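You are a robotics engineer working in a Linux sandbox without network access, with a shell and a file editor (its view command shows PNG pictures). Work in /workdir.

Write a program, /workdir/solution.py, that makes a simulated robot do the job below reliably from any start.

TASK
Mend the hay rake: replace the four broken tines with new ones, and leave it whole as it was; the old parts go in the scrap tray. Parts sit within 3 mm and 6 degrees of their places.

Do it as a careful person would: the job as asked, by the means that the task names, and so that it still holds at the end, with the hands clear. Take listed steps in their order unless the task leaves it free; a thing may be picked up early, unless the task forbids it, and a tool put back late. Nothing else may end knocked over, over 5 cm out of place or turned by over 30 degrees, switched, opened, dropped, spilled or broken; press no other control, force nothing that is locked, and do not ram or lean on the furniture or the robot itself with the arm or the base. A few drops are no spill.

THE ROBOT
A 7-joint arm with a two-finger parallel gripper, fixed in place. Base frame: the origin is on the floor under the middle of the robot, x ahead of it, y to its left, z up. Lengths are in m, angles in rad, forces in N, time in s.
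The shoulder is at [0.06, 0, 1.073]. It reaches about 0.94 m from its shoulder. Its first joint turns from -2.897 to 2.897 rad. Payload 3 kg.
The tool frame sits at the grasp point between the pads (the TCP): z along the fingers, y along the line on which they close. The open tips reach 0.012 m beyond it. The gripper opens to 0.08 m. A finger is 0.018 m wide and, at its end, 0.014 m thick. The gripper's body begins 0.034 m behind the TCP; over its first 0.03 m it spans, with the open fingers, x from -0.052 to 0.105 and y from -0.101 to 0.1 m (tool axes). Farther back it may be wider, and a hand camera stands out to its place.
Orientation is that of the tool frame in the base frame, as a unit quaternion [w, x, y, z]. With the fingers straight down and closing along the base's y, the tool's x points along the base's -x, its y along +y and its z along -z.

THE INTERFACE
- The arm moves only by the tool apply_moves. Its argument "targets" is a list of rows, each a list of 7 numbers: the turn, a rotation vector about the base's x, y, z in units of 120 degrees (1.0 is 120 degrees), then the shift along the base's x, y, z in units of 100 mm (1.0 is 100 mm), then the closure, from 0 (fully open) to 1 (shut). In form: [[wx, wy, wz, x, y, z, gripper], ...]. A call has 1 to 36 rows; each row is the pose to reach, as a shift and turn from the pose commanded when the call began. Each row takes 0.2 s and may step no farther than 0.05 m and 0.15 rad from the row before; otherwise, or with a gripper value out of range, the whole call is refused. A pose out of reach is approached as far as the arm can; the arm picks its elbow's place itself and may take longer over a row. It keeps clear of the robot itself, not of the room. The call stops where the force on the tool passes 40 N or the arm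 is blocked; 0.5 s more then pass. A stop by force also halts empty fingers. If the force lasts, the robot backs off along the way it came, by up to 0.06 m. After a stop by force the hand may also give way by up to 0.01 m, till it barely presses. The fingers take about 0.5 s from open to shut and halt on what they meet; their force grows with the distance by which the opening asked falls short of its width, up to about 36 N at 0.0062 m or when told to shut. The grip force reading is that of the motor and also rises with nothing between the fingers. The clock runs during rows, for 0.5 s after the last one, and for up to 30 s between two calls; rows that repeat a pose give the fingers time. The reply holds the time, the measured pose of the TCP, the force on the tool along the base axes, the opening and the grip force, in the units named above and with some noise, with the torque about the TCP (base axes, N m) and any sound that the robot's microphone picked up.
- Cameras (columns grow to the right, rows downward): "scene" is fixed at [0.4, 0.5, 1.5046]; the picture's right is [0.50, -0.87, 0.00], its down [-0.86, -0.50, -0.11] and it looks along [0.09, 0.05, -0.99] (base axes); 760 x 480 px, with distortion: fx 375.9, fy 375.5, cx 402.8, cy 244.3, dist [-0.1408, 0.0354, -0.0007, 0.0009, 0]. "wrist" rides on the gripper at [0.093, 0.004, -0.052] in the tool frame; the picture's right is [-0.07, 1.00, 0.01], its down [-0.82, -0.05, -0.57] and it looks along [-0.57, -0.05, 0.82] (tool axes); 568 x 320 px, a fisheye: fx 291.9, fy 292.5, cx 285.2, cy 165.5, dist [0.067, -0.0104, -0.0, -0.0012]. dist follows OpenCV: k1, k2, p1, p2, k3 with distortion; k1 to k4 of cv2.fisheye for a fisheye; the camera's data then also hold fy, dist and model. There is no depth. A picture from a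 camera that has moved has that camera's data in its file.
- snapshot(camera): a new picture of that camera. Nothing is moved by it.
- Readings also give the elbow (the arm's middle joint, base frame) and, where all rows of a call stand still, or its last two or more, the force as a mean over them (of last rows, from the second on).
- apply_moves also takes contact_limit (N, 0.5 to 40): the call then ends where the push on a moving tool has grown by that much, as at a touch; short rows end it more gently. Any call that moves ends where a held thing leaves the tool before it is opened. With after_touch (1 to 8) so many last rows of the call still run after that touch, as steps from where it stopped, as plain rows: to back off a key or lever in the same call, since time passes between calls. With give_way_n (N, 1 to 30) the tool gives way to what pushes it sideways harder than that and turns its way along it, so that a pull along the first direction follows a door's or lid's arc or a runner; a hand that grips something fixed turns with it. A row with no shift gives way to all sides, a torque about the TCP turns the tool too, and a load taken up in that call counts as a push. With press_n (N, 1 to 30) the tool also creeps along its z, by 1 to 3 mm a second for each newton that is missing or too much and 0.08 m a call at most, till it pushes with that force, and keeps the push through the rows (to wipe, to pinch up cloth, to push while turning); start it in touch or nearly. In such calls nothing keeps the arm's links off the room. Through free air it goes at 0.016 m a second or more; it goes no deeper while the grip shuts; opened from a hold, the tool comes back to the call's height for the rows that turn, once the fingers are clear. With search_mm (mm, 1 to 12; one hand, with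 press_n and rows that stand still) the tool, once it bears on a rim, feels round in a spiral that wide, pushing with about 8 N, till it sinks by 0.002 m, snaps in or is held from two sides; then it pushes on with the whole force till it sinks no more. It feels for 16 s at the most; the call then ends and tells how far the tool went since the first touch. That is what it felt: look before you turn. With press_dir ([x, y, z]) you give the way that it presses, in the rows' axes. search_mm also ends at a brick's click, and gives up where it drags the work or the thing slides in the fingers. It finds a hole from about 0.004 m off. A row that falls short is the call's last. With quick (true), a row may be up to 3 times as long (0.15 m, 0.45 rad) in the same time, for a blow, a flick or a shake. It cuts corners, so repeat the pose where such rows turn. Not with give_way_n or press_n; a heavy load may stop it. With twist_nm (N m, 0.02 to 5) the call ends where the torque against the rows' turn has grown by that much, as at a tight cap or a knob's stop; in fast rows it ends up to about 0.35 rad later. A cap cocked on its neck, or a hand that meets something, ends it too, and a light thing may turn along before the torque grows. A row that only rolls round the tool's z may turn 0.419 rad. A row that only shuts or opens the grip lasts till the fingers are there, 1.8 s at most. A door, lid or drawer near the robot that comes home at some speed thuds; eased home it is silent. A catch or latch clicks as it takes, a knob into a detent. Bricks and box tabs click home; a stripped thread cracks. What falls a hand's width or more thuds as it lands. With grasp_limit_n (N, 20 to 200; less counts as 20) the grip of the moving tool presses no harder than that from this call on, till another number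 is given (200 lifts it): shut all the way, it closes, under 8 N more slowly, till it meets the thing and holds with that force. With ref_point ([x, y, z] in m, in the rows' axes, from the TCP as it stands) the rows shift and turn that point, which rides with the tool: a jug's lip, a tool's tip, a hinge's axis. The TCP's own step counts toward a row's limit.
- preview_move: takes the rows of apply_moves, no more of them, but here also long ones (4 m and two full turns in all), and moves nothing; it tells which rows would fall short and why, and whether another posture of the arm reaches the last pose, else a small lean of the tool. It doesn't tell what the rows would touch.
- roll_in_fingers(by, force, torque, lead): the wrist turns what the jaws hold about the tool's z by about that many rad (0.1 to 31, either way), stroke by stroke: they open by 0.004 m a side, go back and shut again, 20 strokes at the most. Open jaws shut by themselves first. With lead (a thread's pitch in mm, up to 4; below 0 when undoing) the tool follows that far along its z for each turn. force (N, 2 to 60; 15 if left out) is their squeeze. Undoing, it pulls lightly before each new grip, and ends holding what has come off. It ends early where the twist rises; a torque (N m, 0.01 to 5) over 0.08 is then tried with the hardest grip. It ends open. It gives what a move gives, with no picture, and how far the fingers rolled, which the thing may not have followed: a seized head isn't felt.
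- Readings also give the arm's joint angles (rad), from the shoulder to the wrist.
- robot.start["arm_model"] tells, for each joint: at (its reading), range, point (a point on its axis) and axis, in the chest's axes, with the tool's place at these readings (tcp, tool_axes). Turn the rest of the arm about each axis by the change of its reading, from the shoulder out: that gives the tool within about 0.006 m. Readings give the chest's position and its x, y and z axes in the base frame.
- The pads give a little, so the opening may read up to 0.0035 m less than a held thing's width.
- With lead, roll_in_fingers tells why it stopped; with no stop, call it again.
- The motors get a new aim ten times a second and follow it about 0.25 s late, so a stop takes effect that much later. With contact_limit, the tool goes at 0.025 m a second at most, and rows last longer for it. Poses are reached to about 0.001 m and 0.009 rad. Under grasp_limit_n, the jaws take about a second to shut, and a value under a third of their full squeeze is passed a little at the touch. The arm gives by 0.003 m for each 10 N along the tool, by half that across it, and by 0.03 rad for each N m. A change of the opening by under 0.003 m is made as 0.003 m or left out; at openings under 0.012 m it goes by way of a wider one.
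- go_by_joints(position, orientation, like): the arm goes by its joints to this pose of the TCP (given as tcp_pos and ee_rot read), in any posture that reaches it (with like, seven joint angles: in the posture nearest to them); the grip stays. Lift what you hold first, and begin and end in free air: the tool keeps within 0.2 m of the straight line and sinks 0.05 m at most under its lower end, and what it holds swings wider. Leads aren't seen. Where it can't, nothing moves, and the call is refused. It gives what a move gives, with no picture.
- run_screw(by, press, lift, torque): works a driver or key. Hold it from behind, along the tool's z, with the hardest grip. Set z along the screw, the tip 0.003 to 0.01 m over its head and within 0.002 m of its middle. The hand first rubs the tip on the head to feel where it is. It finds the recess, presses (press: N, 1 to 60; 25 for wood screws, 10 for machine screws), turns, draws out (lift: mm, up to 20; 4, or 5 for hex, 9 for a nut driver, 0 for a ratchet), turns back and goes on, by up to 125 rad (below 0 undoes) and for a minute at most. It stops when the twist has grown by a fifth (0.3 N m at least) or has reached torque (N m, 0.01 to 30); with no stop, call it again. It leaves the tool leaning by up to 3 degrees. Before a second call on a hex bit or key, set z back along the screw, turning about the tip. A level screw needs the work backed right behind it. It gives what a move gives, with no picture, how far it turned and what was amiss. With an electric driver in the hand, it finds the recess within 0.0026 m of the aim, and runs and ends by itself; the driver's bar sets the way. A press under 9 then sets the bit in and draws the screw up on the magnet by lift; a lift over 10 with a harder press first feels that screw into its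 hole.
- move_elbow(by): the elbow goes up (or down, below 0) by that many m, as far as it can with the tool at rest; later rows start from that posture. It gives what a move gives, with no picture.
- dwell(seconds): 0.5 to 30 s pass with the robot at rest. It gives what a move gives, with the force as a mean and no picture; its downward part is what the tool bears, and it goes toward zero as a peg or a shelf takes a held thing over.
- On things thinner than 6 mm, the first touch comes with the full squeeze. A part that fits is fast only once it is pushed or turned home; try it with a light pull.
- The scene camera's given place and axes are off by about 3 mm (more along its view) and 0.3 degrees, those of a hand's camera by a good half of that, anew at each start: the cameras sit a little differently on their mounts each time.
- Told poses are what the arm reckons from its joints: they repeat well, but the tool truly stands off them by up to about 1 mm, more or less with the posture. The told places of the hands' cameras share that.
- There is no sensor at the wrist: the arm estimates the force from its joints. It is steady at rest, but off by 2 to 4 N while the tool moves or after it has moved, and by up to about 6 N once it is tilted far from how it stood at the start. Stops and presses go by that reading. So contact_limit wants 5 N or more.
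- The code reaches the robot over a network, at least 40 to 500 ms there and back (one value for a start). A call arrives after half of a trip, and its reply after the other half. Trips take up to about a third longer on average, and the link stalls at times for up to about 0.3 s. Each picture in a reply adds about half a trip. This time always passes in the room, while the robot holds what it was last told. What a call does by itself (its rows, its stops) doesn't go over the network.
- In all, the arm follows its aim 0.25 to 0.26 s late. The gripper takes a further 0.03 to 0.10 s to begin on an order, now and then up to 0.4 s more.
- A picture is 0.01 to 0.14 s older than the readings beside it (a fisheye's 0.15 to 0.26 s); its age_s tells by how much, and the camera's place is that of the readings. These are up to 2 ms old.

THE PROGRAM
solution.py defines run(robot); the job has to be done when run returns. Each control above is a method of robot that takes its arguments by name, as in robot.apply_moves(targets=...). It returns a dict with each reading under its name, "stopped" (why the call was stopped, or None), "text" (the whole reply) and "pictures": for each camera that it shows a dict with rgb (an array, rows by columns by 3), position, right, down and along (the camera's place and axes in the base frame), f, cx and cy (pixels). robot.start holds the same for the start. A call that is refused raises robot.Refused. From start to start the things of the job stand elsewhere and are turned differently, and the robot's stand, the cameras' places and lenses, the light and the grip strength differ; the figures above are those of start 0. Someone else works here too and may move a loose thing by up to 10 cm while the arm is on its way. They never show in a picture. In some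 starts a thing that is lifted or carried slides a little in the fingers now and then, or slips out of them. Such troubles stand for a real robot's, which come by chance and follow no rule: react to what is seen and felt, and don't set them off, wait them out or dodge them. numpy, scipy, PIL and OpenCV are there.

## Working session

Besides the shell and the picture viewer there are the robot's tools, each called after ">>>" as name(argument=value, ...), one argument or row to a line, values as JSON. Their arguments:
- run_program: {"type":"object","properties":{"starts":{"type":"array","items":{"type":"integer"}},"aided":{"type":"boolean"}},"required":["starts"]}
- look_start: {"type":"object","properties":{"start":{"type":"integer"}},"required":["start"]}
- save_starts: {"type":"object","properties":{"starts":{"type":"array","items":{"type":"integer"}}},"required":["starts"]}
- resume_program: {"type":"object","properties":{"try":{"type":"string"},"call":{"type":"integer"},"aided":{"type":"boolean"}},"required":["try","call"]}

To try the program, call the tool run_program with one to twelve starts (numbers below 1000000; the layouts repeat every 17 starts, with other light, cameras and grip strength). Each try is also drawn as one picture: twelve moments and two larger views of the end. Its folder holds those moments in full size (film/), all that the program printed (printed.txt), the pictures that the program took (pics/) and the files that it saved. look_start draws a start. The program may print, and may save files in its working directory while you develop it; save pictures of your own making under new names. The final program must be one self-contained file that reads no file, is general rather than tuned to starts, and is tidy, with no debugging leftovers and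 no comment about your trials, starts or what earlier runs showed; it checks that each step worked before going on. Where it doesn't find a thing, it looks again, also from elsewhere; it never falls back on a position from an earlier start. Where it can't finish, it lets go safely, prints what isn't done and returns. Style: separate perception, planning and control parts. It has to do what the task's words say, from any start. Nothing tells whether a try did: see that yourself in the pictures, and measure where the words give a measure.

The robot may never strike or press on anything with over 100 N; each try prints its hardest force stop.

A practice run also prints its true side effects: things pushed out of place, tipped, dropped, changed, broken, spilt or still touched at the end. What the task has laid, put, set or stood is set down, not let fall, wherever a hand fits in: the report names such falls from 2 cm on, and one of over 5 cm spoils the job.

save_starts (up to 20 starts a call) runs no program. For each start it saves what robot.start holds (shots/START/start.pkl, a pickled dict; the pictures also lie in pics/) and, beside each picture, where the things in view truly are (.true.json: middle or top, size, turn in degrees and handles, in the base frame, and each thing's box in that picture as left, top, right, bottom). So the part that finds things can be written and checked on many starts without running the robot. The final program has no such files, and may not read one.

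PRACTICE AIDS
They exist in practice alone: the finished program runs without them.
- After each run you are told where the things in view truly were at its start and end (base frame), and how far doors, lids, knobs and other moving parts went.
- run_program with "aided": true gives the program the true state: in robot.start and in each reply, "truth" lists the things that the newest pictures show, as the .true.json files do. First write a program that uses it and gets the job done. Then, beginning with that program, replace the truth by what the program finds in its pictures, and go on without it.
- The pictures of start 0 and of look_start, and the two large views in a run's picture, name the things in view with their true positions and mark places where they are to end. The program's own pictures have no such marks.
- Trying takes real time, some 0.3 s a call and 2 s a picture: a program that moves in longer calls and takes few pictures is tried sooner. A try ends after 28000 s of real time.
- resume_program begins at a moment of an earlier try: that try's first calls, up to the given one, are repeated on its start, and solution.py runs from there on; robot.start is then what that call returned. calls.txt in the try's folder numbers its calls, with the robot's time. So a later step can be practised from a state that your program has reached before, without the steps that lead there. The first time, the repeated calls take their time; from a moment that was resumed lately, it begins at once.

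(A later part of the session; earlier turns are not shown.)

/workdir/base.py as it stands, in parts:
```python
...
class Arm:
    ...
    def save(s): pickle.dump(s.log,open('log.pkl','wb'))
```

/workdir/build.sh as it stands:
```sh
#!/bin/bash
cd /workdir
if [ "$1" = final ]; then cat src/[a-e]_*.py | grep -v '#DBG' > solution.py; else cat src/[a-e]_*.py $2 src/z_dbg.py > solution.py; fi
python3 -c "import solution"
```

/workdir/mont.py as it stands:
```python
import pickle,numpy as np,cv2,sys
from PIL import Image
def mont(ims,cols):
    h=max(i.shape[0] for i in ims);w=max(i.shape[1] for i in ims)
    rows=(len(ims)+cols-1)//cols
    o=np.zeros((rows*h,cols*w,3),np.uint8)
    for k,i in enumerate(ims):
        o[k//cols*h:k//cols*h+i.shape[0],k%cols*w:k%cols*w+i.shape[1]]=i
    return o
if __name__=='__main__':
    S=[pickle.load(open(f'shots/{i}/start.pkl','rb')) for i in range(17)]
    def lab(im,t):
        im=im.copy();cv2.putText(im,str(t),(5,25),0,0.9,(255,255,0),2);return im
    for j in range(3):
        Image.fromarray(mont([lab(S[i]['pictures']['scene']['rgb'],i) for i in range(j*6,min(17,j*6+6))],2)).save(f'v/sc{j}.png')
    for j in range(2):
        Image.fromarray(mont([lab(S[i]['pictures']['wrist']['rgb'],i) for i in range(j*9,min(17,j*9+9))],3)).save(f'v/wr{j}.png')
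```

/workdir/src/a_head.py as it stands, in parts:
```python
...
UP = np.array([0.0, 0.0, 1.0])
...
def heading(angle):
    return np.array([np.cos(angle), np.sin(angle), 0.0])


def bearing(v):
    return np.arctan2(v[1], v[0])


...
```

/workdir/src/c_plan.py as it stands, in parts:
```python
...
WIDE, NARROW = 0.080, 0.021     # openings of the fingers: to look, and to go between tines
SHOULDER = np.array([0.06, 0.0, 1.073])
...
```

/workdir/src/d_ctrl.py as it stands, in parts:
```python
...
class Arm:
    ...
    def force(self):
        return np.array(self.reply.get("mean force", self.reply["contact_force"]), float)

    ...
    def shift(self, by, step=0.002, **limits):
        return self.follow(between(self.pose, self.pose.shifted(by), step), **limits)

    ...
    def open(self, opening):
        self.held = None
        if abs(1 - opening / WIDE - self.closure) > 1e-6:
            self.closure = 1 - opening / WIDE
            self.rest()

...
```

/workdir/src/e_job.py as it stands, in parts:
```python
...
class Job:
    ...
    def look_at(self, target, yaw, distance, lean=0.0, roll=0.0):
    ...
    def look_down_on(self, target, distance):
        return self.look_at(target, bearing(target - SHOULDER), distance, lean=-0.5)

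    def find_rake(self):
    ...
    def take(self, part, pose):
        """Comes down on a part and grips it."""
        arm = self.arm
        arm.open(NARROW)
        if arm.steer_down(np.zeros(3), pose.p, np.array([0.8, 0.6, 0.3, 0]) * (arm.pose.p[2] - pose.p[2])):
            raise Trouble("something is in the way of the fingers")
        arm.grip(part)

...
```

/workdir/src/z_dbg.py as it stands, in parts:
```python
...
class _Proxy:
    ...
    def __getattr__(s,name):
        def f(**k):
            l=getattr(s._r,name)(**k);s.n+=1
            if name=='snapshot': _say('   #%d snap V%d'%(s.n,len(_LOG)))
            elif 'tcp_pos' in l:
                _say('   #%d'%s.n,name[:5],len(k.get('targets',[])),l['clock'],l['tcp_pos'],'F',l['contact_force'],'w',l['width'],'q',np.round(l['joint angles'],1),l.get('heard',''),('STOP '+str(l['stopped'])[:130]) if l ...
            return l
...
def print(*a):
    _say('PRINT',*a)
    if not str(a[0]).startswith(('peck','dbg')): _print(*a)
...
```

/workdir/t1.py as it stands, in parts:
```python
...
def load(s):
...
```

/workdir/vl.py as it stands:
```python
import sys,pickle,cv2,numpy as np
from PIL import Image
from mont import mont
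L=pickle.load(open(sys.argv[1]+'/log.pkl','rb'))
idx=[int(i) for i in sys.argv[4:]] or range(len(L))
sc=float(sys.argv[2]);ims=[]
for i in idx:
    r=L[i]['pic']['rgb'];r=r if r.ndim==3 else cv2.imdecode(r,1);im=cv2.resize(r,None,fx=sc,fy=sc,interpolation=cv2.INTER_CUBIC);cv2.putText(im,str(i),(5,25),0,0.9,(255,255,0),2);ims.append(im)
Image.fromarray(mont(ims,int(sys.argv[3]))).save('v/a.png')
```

View /workdir/v/a.png

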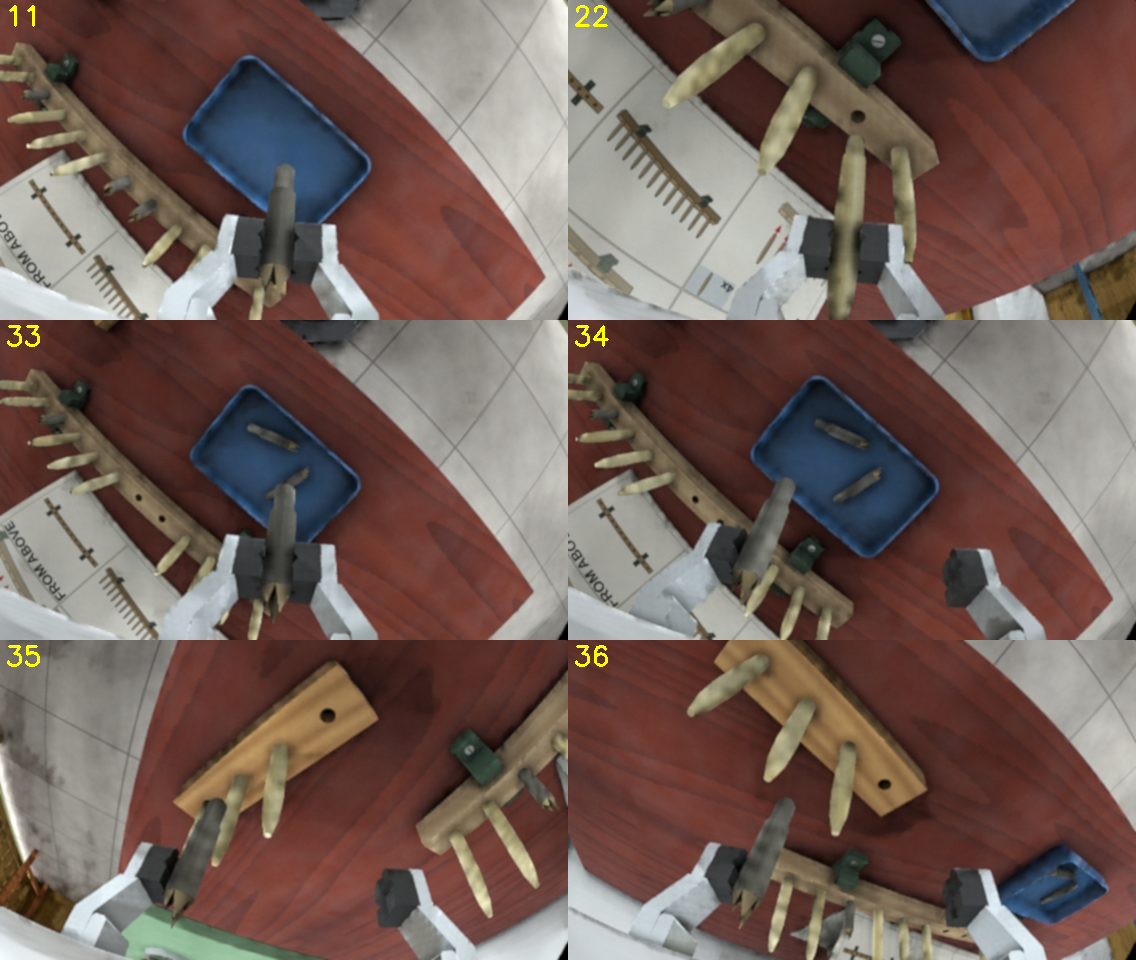

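```bash
cd /workdir && grep -nE "STOP|pop|snap $|stubs_in|plan_lay|plan_stub|plan_spare|peck|find_foot|hole-lat|fit_rake" runs/010_start5/trace.txt | sed -e 's/ q \[[^]]*\]//' | cut -c1-220; grep -c . runs/010_start5/trace.txt; python3 -c "
import pickle;print(len(pickle.load(open('runs/010_start5/log.pkl','rb'))))"; cat runs/010_start5/printed.txt | tail -5; tail -3 runs/010_start5/calls.txt | cut -c1-300
```

```text
44:  = fit_rake [V4,V5,V6,V7,V8,V9] Row([0.4843 0.6422 0.765 ] -0.7592 0.0400 12) [-0.0026 -0.0004  0.0018 -0.0001 -0.0019  0.0007] -> Row([0.4849 0.6448 0.7597] -0.7458 0.0390 12) (1.7s)
59:  = plan_stub_grip  1 -> Pose([0.3529 0.7606 0.8016] yaw 227 tilt 65) (0.0s)
69:   #51 apply 16 79.9 [0.3531, 0.7609, 0.8315] F [-3.5, 1.1, -0.2] w 0.0104 pop 
77:  = plan_laying  Part(False [-0.0366 -0.      0.0225] [ 0.9043 -0.     -0.4269] 0.0605) 0 -> Pose([0.2695 0.6715 0.7711] yaw 87 tilt 0) (0.1s)
89:  = stubs_in_tray V14 Tray([0.2874 0.6751 0.7402] -0.8270 0.1796 0.1127) 0.9755 -> 1.2015 (0.0s)
98:  = plan_spare_grip  [0.6125 0.3263 0.7466] 1 -> Pose([0.6117 0.3263 0.8207] yaw 6 tilt 12) (0.1s)
117:  = find_foot V17 [0.3567 0.7639 0.8006] [0.0052 0.0003 1.    ] 0.9755 -> 0.0018 (0.0s)
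119:  hole-lattice [-0.21 -0.29  0.04]
125:PRINT peck [0. 0. 0.] depth 15.0 foot-mouth [ 2.1 -0.6]
126:   #91 apply 3 147.6 [0.3571, 0.7627, 0.8336] F [-0.2, -3.9, 11.0] w 0.0105 snap 
131:  = plan_stub_grip  4 -> Pose([0.4392 0.6815 0.8024] yaw 227 tilt 55) (0.0s)
140:   #102 apply 16 170.0 [0.4386, 0.6818, 0.8325] F [-2.0, -0.6, 0.4] w 0.0105 pop 
148:  = plan_laying  Part(False [-0.0329 -0.      0.0283] [ 0.8202  0.     -0.572 ] 0.0605) 1 -> Pose([0.2844 0.6654 0.774 ] yaw 133 tilt 5) (0.1s)
151:   #109 apply 21 188.5 [0.2855, 0.6656, 0.7754] F [0.9, -1.5, 2.6] w 0.0105  STOP stopped in row 21: the force on the tool changed by as much as was asked; the commanded pose now lies on the row's line, as far al
161:  = stubs_in_tray V19 Tray([0.2875 0.675  0.7402] -0.8265 0.1798 0.1124) 0.9755 -> 2.4276 (0.0s)
163:  = plan_stub_grip  5 -> Pose([0.4706 0.658  0.8055] yaw 101 tilt 0) (0.2s)
173:   #125 apply 16 213.9 [0.4708, 0.6583, 0.8357] F [1.0, -1.1, 0.0] w 0.0108 pop 
181:  = plan_laying  Part(False [0.0004 0.     0.0462] [ 0.  0. -1.] 0.0605) 2 -> Pose([0.2883 0.6821 0.778 ] yaw 162 tilt 50) (0.1s)
193:  = stubs_in_tray V21 Tray([0.2876 0.6752 0.7402] -0.8301 0.1792 0.1136) 0.9755 -> 3.5941 (0.0s)
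202:  = plan_spare_grip  [0.5774 0.3495 0.7466] 4 -> Pose([0.577  0.3494 0.8187] yaw 15 tilt 6) (0.1s)
221:  = find_foot V24 [0.4415 0.6852 0.8006] [ 0.0047 -0.0017  1.    ] 0.9755 -> 0.0015 (0.0s)
223:  hole-lattice [ 0.23  0.22 -0.02]
228:   #164 apply 12 279.1 [0.4423, 0.6838, 0.8331] F [0.9, 0.8, 0.8] w 0.0107  STOP stopped in row 12: the force on the tool changed by as much as was asked; the commanded pose now lies on the row's line, as far al
230:PRINT peck [0. 0. 0.] depth 14.4 foot-mouth [ 1.7 -0.6]
241:   #176 apply 3 293.8 [0.4424, 0.6842, 0.8228] F [-0.2, -3.6, 18.8] w 0.0111 snap 
255:  = plan_spare_grip  [0.5425 0.3723 0.7466] 5 -> Pose([0.5425 0.3723 0.8166] yaw 21 tilt 0) (0.1s)
274:  = find_foot V27 [0.4712 0.6578 0.8009] [-0.0028 -0.0062  1.    ] 0.9755 -> 0.0017 (0.0s)
276:  hole-lattice [-0.14 -0.01  0.  ]
281:   #207 apply 12 340.1 [0.4703, 0.6569, 0.8306] F [0.9, -0.7, 1.6] w 0.0107  STOP stopped in row 12: the force on the tool changed by as much as was asked; the commanded pose now lies on the row's line, as far al
283:PRINT peck [0. 0. 0.] depth 14.9 foot-mouth [0.6 0.2]
294:   #219 apply 3 354.8 [0.4711, 0.658, 0.8231] F [1.9, -0.9, 2.0] w 0.0111 snap STOP stopped in row 3: the force on the tool passed its limit at 40 N (the readings are from after the stop); the commanded pose is now
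300:  = plan_stub_grip  9 -> Pose([0.5853 0.5521 0.8055] yaw 97 tilt 0) (0.2s)
309:   #231 apply 16 373.4 [0.5853, 0.5521, 0.8353] F [0.0, -0.3, -1.6] w 0.0112 pop 
317:  = plan_laying  Part(False [-0.0005  0.      0.0458] [-0.0013 -0.     -1.    ] 0.0605) 3 -> Pose([0.2859 0.6985 0.7813] yaw 162 tilt 45) (0.1s)
329:  = stubs_in_tray V29 Tray([0.2874 0.6752 0.7402] -0.8288 0.1796 0.1129) 0.9755 -> 3.7026 (0.0s)
338:  = plan_spare_grip  [0.5077 0.3954 0.7466] 9 -> Pose([0.5077 0.3954 0.8166] yaw 42 tilt 0) (0.1s)
344:   #255 apply 6 415.8 [0.5082, 0.3955, 0.8564] F [1.8, 0.2, 3.3] w 0.0213  STOP stopped in row 3: the force on the tool changed by as much as was asked; the commanded pose now lies on the row's line, as far alo
372
32
  File "solution.py", line 1033, in take
    raise Trouble("something is in the way of the fingers")
<run_path>.Trouble: something is in the way of the fingers

pecks 3 snaps 3 troubles ["Trouble('something is in the way of the fingers')"]
253 413.1 s apply_moves
254 414.5 s apply_moves
255 415.8 s apply_moves
```

```bash
cd /workdir && sed -n '224,246p;277,322p' runs/010_start5/trace.txt | sed -e 's/ q \[[^]]*\]//' | cut -c1-150; python3 vl.py runs/010_start5 1 2 24 27 28 29
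```

```text
   #160 apply 4 273.3 [0.4428, 0.6834, 0.8584] F [1.3, -1.5, 0.8] w 0.0107  
   #161 apply 1 274.3 [0.4411, 0.6829, 0.8556] F [1.5, -0.3, 0.6] w 0.0107  
   #162 apply 1 275.1 [0.4422, 0.6829, 0.8525] F [0.7, -0.1, 0.9] w 0.0107  
   #163 apply 1 275.9 [0.4421, 0.6829, 0.8501] F [0.0, -0.2, 0.8] w 0.0107  
   #164 apply 12 279.1 [0.4423, 0.6838, 0.8331] F [0.9, 0.8, 0.8] w 0.0107  STOP stopped in row 12: the force on the tool changed by as much as was as
   #165 dwell 0 280.2 [0.4423, 0.6829, 0.8329] F [0.5, 1.0, -0.1] w 0.0107  
PRINT peck [0. 0. 0.] depth 14.4 foot-mouth [ 1.7 -0.6]
   #166 apply 3 281.5 [0.4425, 0.6832, 0.8329] F [0.1, 0.4, 3.5] w 0.0107  
   #167 apply 3 282.7 [0.4427, 0.684, 0.8326] F [0.1, -0.2, 6.5] w 0.0107  
   #168 apply 3 283.9 [0.4426, 0.6839, 0.8325] F [0.1, 0.0, 9.1] w 0.0107  
   #169 apply 3 285.1 [0.4429, 0.6844, 0.8324] F [0.3, -0.7, 12.3] w 0.0107  
   #170 apply 3 286.4 [0.4427, 0.6848, 0.8326] F [0.6, -0.5, 14.5] w 0.0107  
   #171 apply 3 287.6 [0.4432, 0.6847, 0.8305] F [0.1, -0.2, 15.4] w 0.0107  
   #172 apply 3 288.9 [0.4427, 0.6852, 0.8295] F [0.7, -0.3, 15.5] w 0.0108  
   #173 apply 3 290.1 [0.4428, 0.6853, 0.8281] F [0.9, -1.4, 16.1] w 0.0108  
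   #174 apply 3 291.3 [0.443, 0.6851, 0.8256] F [0.2, -1.5, 15.2] w 0.0109  
   #175 apply 3 292.6 [0.4428, 0.6851, 0.825] F [1.2, -0.1, 17.5] w 0.0111  
   #176 apply 3 293.8 [0.4424, 0.6842, 0.8228] F [-0.2, -3.6, 18.8] w 0.0111 snap 
   #177 apply 3 295.2 [0.4424, 0.6841, 0.8228] F [1.6, -0.3, 10.8] w 0.0111  
   #178 apply 1 296.5 [0.4424, 0.684, 0.8229] F [2.6, -0.8, 0.5] w 0.0211  
   #179 apply 5 298.2 [0.4423, 0.6825, 0.8763] F [-0.7, -1.0, 0.7] w 0.0211  
>> take_spare  5
   #180 apply 1 299.0 [0.4421, 0.6826, 0.8839] F [0.7, -0.8, 0.5] w 0.0211  
   #203 apply 4 334.7 [0.4698, 0.6569, 0.8562] F [-0.2, -0.5, 0.8] w 0.0107  
   #204 apply 1 335.5 [0.47, 0.6579, 0.8539] F [-0.5, -0.8, 1.5] w 0.0107  
   #205 apply 1 336.3 [0.4711, 0.6577, 0.8505] F [-0.3, 0.6, 0.8] w 0.0107  
   #206 apply 1 337.1 [0.4701, 0.657, 0.8484] F [0.5, 0.0, 1.1] w 0.0107  
   #207 apply 12 340.1 [0.4703, 0.6569, 0.8306] F [0.9, -0.7, 1.6] w 0.0107  STOP stopped in row 12: the force on the tool changed by as much as was a
   #208 dwell 0 341.2 [0.4703, 0.6569, 0.8306] F [0.8, -0.6, 1.4] w 0.0107  
PRINT peck [0. 0. 0.] depth 14.9 foot-mouth [0.6 0.2]
   #209 apply 3 342.5 [0.4705, 0.6571, 0.8305] F [0.6, -1.1, 4.7] w 0.0107  
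   #210 apply 3 343.7 [0.4707, 0.6572, 0.8304] F [0.0, -0.8, 7.6] w 0.0107  
   #211 apply 3 344.9 [0.4711, 0.6574, 0.8306] F [-0.3, -1.3, 10.8] w 0.0107  
   #212 apply 3 346.2 [0.4708, 0.658, 0.8303] F [0.5, -1.7, 13.4] w 0.0107  
   #213 apply 3 347.4 [0.4711, 0.6581, 0.8302] F [0.1, -1.4, 15.9] w 0.0107  
   #214 apply 3 348.6 [0.471, 0.6584, 0.8298] F [0.1, -1.0, 16.6] w 0.0107  
   #215 apply 3 349.9 [0.4715, 0.6587, 0.8279] F [-0.8, -1.8, 17.3] w 0.0108  
   #216 apply 3 351.1 [0.4711, 0.6583, 0.8257] F [0.4, -1.9, 17.0] w 0.0109  
   #217 apply 3 352.3 [0.4709, 0.6583, 0.8246] F [0.8, -0.3, 18.2] w 0.0111  
   #218 apply 3 353.5 [0.4711, 0.6583, 0.8244] F [-0.1, -1.4, 21.6] w 0.0111  
   #219 apply 3 354.8 [0.4711, 0.658, 0.8231] F [1.9, -0.9, 2.0] w 0.0111 snap STOP stopped in row 3: the force on the tool passed its limit at 40 N (
   #220 dwell 0 355.9 [0.471, 0.658, 0.8231] F [1.9, -1.5, 1.4] w 0.0111  
   #221 apply 1 356.7 [0.471, 0.658, 0.8231] F [1.7, -1.7, 1.2] w 0.0111  
   #222 apply 1 357.7 [0.4709, 0.6585, 0.8231] F [1.0, 0.1, 1.5] w 0.0211  
   #223 apply 5 359.4 [0.4709, 0.6581, 0.8827] F [1.1, 0.1, -0.4] w 0.0211  
>> pull_stub  9
  = plan_stub_grip  9 -> Pose([0.5853 0.5521 0.8055] yaw 97 tilt 0) (0.2s)
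   #224 apply 5 361.2 [0.5856, 0.5525, 0.8818] F [1.1, 0.0, 1.3] w 0.0211  
>> take  Part(False [0.5853 0.5521 0.7597] [0. 0. 1.] 0.0605) Pose([0.5853 0.5521 0.8055] yaw 97 tilt 0)
   #225 apply 4 362.6 [0.5853, 0.5524, 0.8663] F [0.8, -0.1, 0.6] w 0.0211  
   #226 apply 4 364.1 [0.5852, 0.5519, 0.8509] F [1.3, -0.8, 1.9] w 0.0211  
   #227 apply 6 365.9 [0.5855, 0.552, 0.8292] F [1.3, -1.6, -0.4] w 0.0211  
   #228 apply 6 367.7 [0.5854, 0.5516, 0.8053] F [1.3, -0.5, 0.0] w 0.0211  
   #229 apply 1 368.8 [0.5854, 0.5516, 0.8055] F [1.9, 0.2, 0.6] w 0.0112  
   #230 apply 1 369.6 [0.5855, 0.5516, 0.8055] F [1.8, 0.0, 0.7] w 0.0112  
   #231 apply 16 373.4 [0.5853, 0.5521, 0.8353] F [0.0, -0.3, -1.6] w 0.0112 pop 
   #232 apply 7 375.4 [0.5851, 0.552, 0.9311] F [1.8, 0.7, 0.2] w 0.0112  
>> scrap 
>> find_tray 
   #233 apply 10 378.1 [0.2863, 0.6691, 0.9598] F [1.7, -0.9, 0.0] w 0.0112  
   #234 apply 1 378.9 [0.2866, 0.6688, 0.9597] F [1.3, -0.9, 0.5] w 0.0112  
   #235 snap V28
  = find_tray V28 0.7402 -> [Tray([0.2878 0.6747 0.7402] -0.8330 0.1793 0.1133),True] (0.0s)
  = plan_laying  Part(False [-0.0005  0.      0.0458] [-0.0013 -0.     -1.    ] 0.0605) 3 -> Pose([0.2859 0.6985 0.7813] yaw 162 tilt 45) (0.1s)
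   #236 apply 17 383.3 [0.2862, 0.6995, 0.9133] F [0.6, 2.2, -2.0] w 0.0112  
   #237 apply 3 384.5 [0.2856, 0.6988, 0.8219] F [-0.5, 2.7, -2.4] w 0.0112  
   #238 apply 21 389.3 [0.2862, 0.6976, 0.779] F [-0.8, 2.4, -1.5] w 0.0111  
   #239 apply 1 390.4 [0.2862, 0.6976, 0.7789] F [-0.8, 2.4, -1.5] w 0.0211  
>> find_tray 
```

View /workdir/v/a.png

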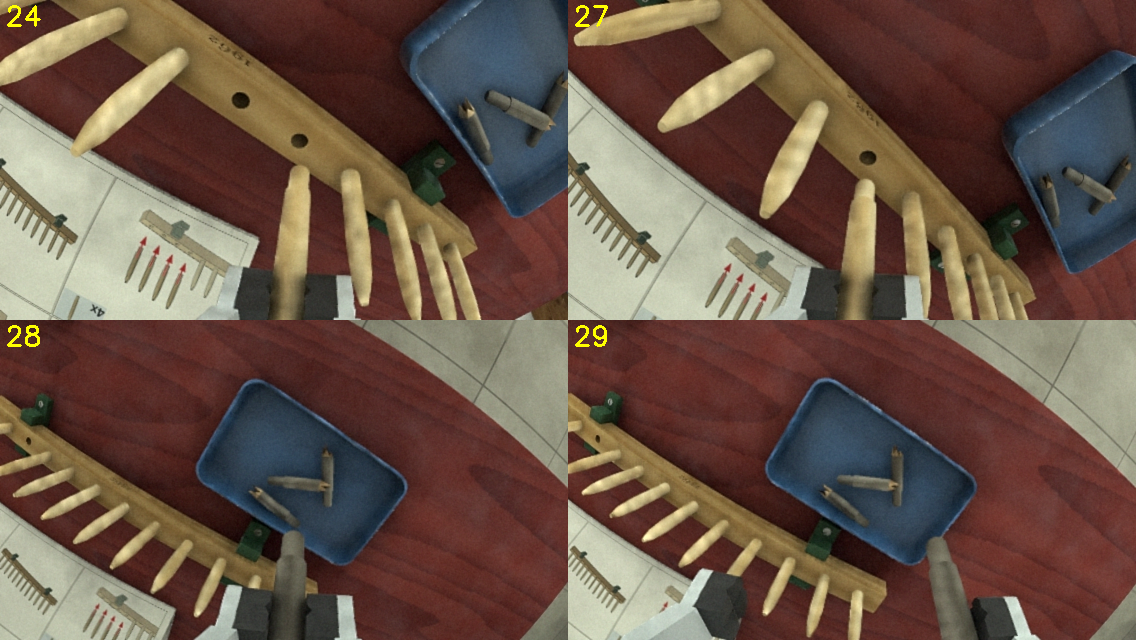

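```bash
cd /workdir && cat > solution.py <<'E'
import numpy as np, cv2
def run(robot):
    ims=[]
    def mv(d,g,n=1,**k):
        r=robot.apply_moves(targets=[[0,0,0,*(np.array(d)*10*(i+1)/n).tolist(),g] for i in range(n)],**k)
        print(d,g,r['clock'],r['tcp_pos'],r['contact_force'],r['width'],r.get('heard'),(r['stopped'] or '')[:30])
        return r
    def pic(): ims.append(np.array(robot.snapshot(camera='wrist')['pictures']['wrist']['rgb']))
    g=1-21/80
    pic()
    mv([0,0,0.015],g,2);pic()
    r=robot.dwell(seconds=30);print(r['text']);pic()
    mv([0,0,-0.021],g,10,contact_limit=6);pic()
    mv([0,0,0.021],g,3);pic()
    mv([0,0,0.0],0.5,1);pic()
    im=np.vstack([np.hstack(ims[i:i+2]) for i in range(0,len(ims),2)])
    cv2.imwrite('m.png',im[...,::-1])
E
```

```text
(no output)
```

>>> resume_program(
  try="010_start3",
  call=183,
)

```text
start 3: the program ran to its end; ended at 302 s after 11 calls; force stops 0; side effects: hr broken3 is still touched; picture: runs/011_start3/film.png
truly, at the start (base frame, m): tine middle [0.189, 0.732, 0.814], turned -46.0 degrees; tine middle [0.364, 0.332, 0.801], turned -88.0 degrees; tine middle [0.243, 0.677, 0.814], turned -46.0 degrees; tine middle [0.27, 0.649, 0.814], turned -46.0 degrees; tine middle [0.383, 0.295, 0.801], turned 42.0 degrees; tine middle [0.401, 0.257, 0.801], turned -37.0 degrees; tine middle [0.351, 0.565, 0.814], turned -46.0 degrees; tine middle [0.378, 0.537, 0.814], turned -46.0 degrees; tine middle [0.405, 0.51, 0.814], turned -46.0 degrees; tine middle [0.419, 0.22, 0.801], turned 18.0 degrees; tine middle [0.459, 0.454, 0.814], turned -46.0 degrees; tine middle [0.486, 0.426, 0.814], turned -46.0 degrees; broken tine middle [0.216, 0.705, 0.795], turned -46.0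 degrees; broken tine middle [0.297, 0.621, 0.795], turned -46.0 degrees; broken tine middle [0.324, 0.593, 0.795], turned -46.0 degrees; broken tine middle [0.432, 0.482, 0.795], turned -46.0 degrees
truly, at the end (base frame, m): tine middle [0.189, 0.732, 0.814], turned -46.0 degrees; tine middle [0.216, 0.705, 0.814], turned -68.0 degrees; tine middle [0.243, 0.677, 0.814], turned -46.0 degrees; tine middle [0.27, 0.649, 0.814], turned -46.0 degrees; tine middle [0.383, 0.295, 0.801], turned 42.0 degrees; tine middle [0.401, 0.257, 0.801], turned -37.0 degrees; tine middle [0.351, 0.565, 0.814], turned -46.0 degrees; tine middle [0.378, 0.537, 0.814], turned -46.0 degrees; tine middle [0.405, 0.51, 0.814], turned -46.0 degrees; tine middle [0.419, 0.22, 0.801], turned 18.0 degrees; tine middle [0.459, 0.454, 0.814], turned -46.0 degrees; tine middle [0.486, 0.426, 0.814], turned -46.0 degrees; broken tine middle [0.145, 0.596, 0.754], turned -61.0 degrees; broken tine middle [0.158, 0.538, 0.754], turned -119.0 degrees; broken tine middle [0.194, 0.572, 0.791], turned 3.0 degrees; broken tine middle [0.432, 0.482, 0.795], turned -46.0 degrees
[0, 0, 0.015] 0.7375 265.2 [0.1752, 0.5717, 0.7984] [-2.9, 0.6, -0.1] 0.0206 None 
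clock: 296.1
tcp_pos: [0.1752, 0.5718, 0.7983]
ee_rot: [0.164, 0.835, -0.355, 0.387]
contact_force: [-2.9, 0.6, 0.3]
mean force: [-2.95, 0.61, 0.16]
ft_torque: [-0.04, -0.16, 0.17]
width: 0.0206
finger_force: 0.0
joint angles: [1.51, 0.876, 0.058, 1.504, -0.609, 1.491, -0.489]
elbow: [0.0729, 0.295, 1.212]
chest position: [0.0001, 0.0001, 1.0729]
chest axes: [[1.0, 0.0, 0.0], [0.0, 1.0, 0.0], [0.0, 0.0, 1.0]]
[0, 0, -0.021] 0.7375 298.9 [0.1748, 0.5714, 0.7805] [-0.2, -0.4, 1.5] 0.0206 None stopped in row 10: the force o
[0, 0, 0.021] 0.7375 300.4 [0.1751, 0.5713, 0.8018] [-2.1, 0.5, -1.5] 0.0206 None 
[0, 0, 0.0] 0.5 301.5 [0.1749, 0.5715, 0.8014] [-2.5, 0.5, -1.1] 0.0396 None
```

View /workdir/runs/011_start3/m.png

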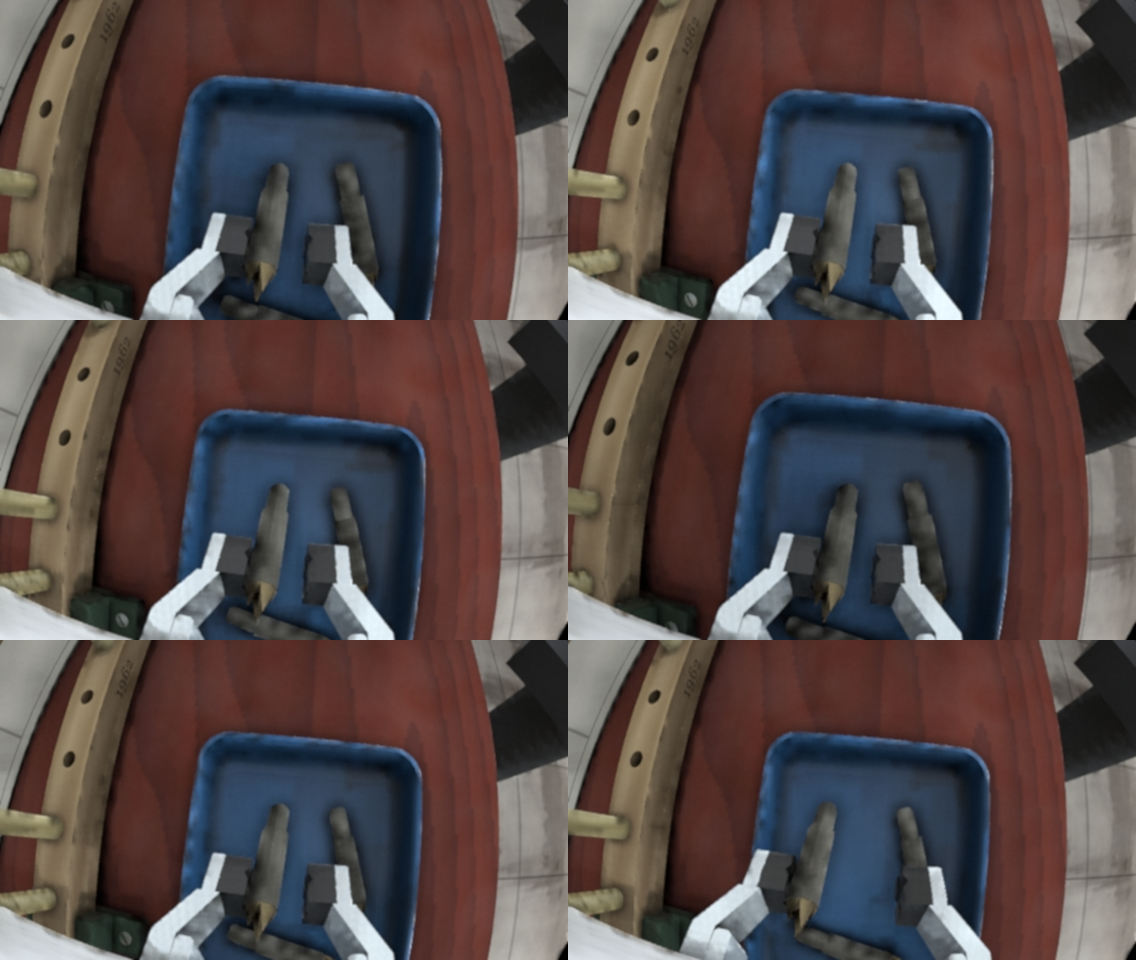

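```bash
cd /workdir && cat > z.py <<'E'
import pickle,cv2,numpy as np
from PIL import Image
def get(r,i):
    L=pickle.load(open(f'runs/{r}/log.pkl','rb'));return cv2.imdecode(L[i]['pic']['rgb'],1)
a=get('010_start3',35);b=get('010_start5',30);c=get('010_start5',28);d=get('010_start3',33)
z=lambda im,x,y:cv2.resize(im[y:y+120,x:x+120],None,fx=3.3,fy=3.3,interpolation=cv2.INTER_CUBIC)
g=lambda im:(255*(im/255.)**0.6).astype(np.uint8)
Image.fromarray(g(np.vstack([np.hstack([z(a,115,180),z(a,340,190),z(d,220,190)]),np.hstack([z(b,100,200),z(b,335,200),z(get('010_start3',11),220,190)])]))).save('v/a.png')
E
python3 z.py
```

```text
(no output)
```

View /workdir/v/a.png

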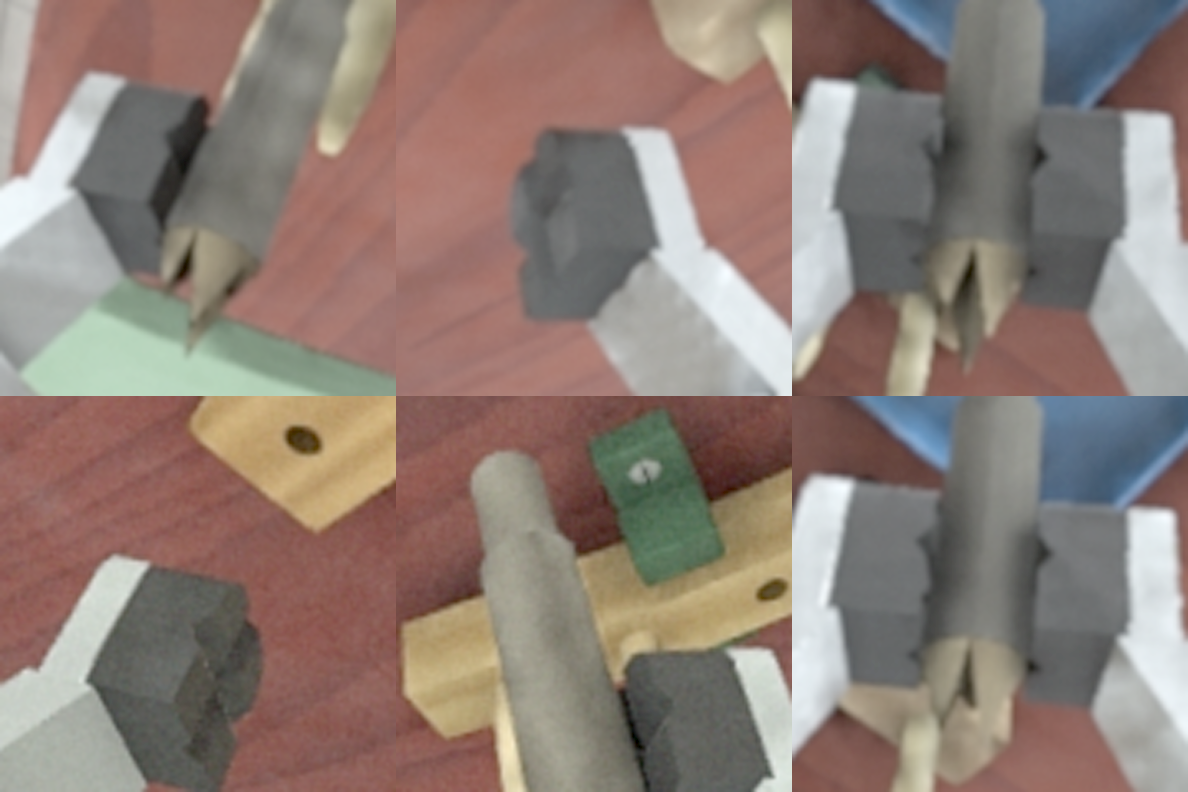

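```bash
cd /workdir && cat > exph.py <<'E'
import numpy as np, cv2
from scipy.spatial.transform import Rotation
class X:
    def __init__(s,robot): s.r=robot;s.ims=[];s.l=robot.start
    def R(s):
        w,x,y,z=s.l['ee_rot'];return Rotation.from_quat([x,y,z,w]).as_matrix()
    def mv(s,d,g,n=1,rot=(0,0,0),say=True,**k):
        r=s.l=s.r.apply_moves(targets=[[*(np.array(rot)/120*(i+1)/n).tolist(),*(np.array(d)*10*(i+1)/n).tolist(),g] for i in range(n)],**k)
        if say: print(r['tcp_pos'][2],r['contact_force'],r['width'],r.get('heard') or '','S' if r['stopped'] else '')
        return r
    def pic(s): s.ims.append(np.array(s.r.snapshot(camera='wrist')['pictures']['wrist']['rgb'])[100:,134:434])
    def save(s):
        while len(s.ims)%4: s.ims.append(s.ims[0]*0)
        cv2.imwrite('m.png',np.vstack([np.hstack(s.ims[i:i+4]) for i in range(0,len(s.ims),4)])[...,::-1])
E
cat exph.py > solution.py; cat >> solution.py <<'E'
def run(robot):
    x=X(robot);g=1-21/80
    x.mv([0,0,0.003],1,3);x.mv([0,0,0],g,2);x.pic()
    x.mv([0,0,-0.01],g,5,contact_limit=6);x.pic()
    for i in range(6):
        x.mv([0,0,-0.0015],g,2);x.pic()
    x.mv([0,0,0.02],g,3);x.pic()
    x.save()
E
```

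```text
(no output)
```

>>> resume_program(
  try="010_start3",
  call=183,
)

```text
start 3: the program ran to its end; ended at 277 s after 19 calls; force stops 0; side effects: none; picture: runs/012_start3/film.png
truly, at the start (base frame, m): tine middle [0.189, 0.732, 0.814], turned -46.0 degrees; tine middle [0.364, 0.332, 0.801], turned -88.0 degrees; tine middle [0.243, 0.677, 0.814], turned -46.0 degrees; tine middle [0.27, 0.649, 0.814], turned -46.0 degrees; tine middle [0.383, 0.295, 0.801], turned 42.0 degrees; tine middle [0.401, 0.257, 0.801], turned -37.0 degrees; tine middle [0.351, 0.565, 0.814], turned -46.0 degrees; tine middle [0.378, 0.537, 0.814], turned -46.0 degrees; tine middle [0.405, 0.51, 0.814], turned -46.0 degrees; tine middle [0.419, 0.22, 0.801], turned 18.0 degrees; tine middle [0.459, 0.454, 0.814], turned -46.0 degrees; tine middle [0.486, 0.426, 0.814], turned -46.0 degrees; broken tine middle [0.216, 0.705, 0.795], turned -46.0 degrees; broken tine middle [0.297, 0.621, 0.795], turned -46.0 degrees; broken tine middle [0.324, 0.593, 0.795], turned -46.0 degrees; broken tine middle [0.432, 0.482, 0.795], turned -46.0 degrees
truly, at the end (base frame, m): tine middle [0.189, 0.732, 0.814], turned -46.0 degrees; tine middle [0.216, 0.705, 0.814], turned -68.0 degrees; tine middle [0.243, 0.677, 0.814], turned -46.0 degrees; tine middle [0.27, 0.649, 0.814], turned -46.0 degrees; tine middle [0.383, 0.295, 0.801], turned 42.0 degrees; tine middle [0.401, 0.257, 0.801], turned -37.0 degrees; tine middle [0.351, 0.565, 0.814], turned -46.0 degrees; tine middle [0.378, 0.537, 0.814], turned -46.0 degrees; tine middle [0.405, 0.51, 0.814], turned -46.0 degrees; tine middle [0.419, 0.22, 0.801], turned 18.0 degrees; tine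 middle [0.459, 0.454, 0.814], turned -46.0 degrees; tine middle [0.486, 0.426, 0.814], turned -46.0 degrees; broken tine middle [0.145, 0.595, 0.754], turned -61.0 degrees; broken tine middle [0.158, 0.538, 0.754], turned -119.0 degrees; broken tine middle [0.186, 0.564, 0.754], turned 43.0 degrees; broken tine middle [0.432, 0.482, 0.795], turned -46.0 degrees
0.7863 [-2.8, 0.3, 0.2] 0.0111  
0.7862 [-2.8, 0.3, 0.1] 0.0211  
0.7803 [-1.8, -0.2, 2.5] 0.0211  S
0.7802 [-1.3, 0.4, 5.4] 0.0212  
0.7798 [-2.1, 1.5, 7.1] 0.0212  
0.7791 [-2.8, 1.8, 9.1] 0.0212  
0.7783 [-3.0, 1.8, 10.0] 0.0212  
0.7779 [-2.8, 2.0, 12.9] 0.0213  
0.7706 [-1.5, 0.3, 0.6] 0.0211  
0.7911 [-2.3, 0.8, -0.6] 0.0211
```

View /workdir/runs/012_start3/m.png

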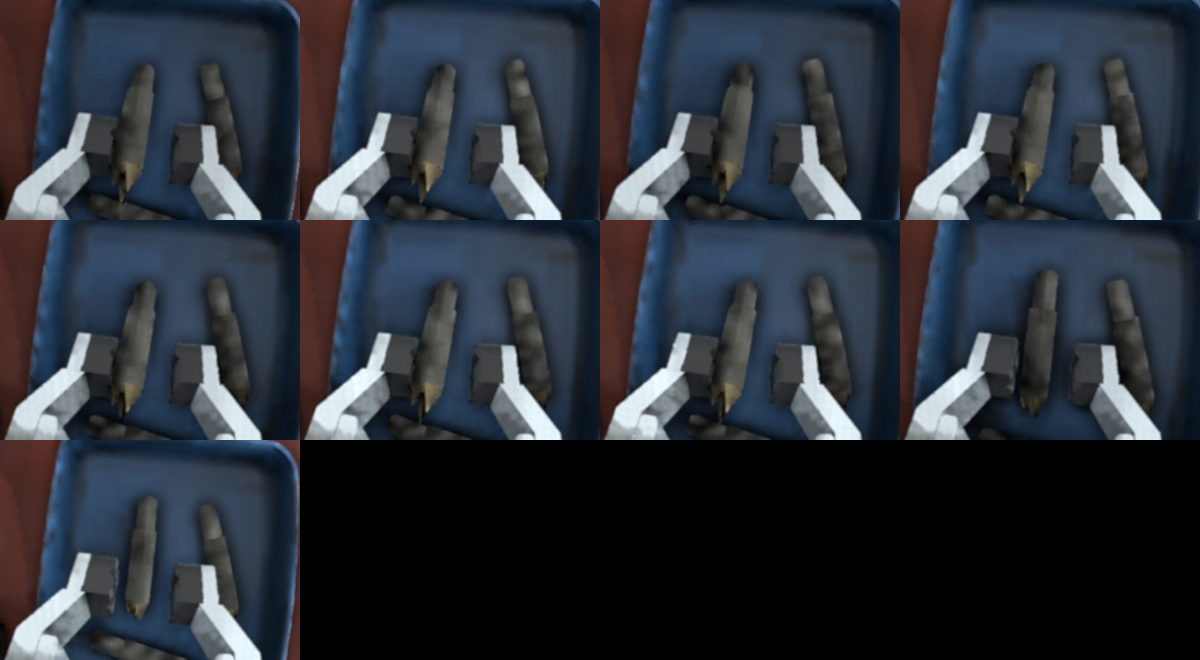

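```bash
cd /workdir && python3 - <<'E'
import re
p='src/e_job.py';s=open(p).read()
s=s.replace("""        return self.look_at(target, bearing(target - SHOULDER), distance, lean=-0.5)
""","""        yaw = bearing(target - SHOULDER)
        return self.look_at(target + 0.13 * distance * heading(yaw), yaw, distance, lean=-0.5)
""")
s=s.replace("""        arm.open(NARROW)
        self.scrapped += 1""","""        arm.open(NARROW)
        arm.strip()
        self.scrapped += 1""")
open(p,'w').write(s)
p='src/d_ctrl.py';s=open(p).read()
s+='''
    def strip(self):
        """Dips the open hand, so that the floor rolls off a part that has stayed on a pad."""
        idle = self.force[2]
        self.shift(-0.005 * UP)
        for _ in range(6):
            if not 3.5 < self.force[2] - idle < 28 or self.shift(-0.002 * UP, step=0.001):
                break
            print('dbg strip', self.force[2] - idle)  #DBG
'''
open(p,'w').write(s)
p='src/z_dbg.py';s=open(p).read()
s=s.replace("'w',l['width'],'q',np.round(l['joint angles'],1),","'w',l['width'],'g',l['finger_force'],")
s=s.replace("str(l['stopped'])[:130]","str(l['stopped'])[11:70]")
open(p,'w').write(s)
E
./build.sh
```

```text
(no output)
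```

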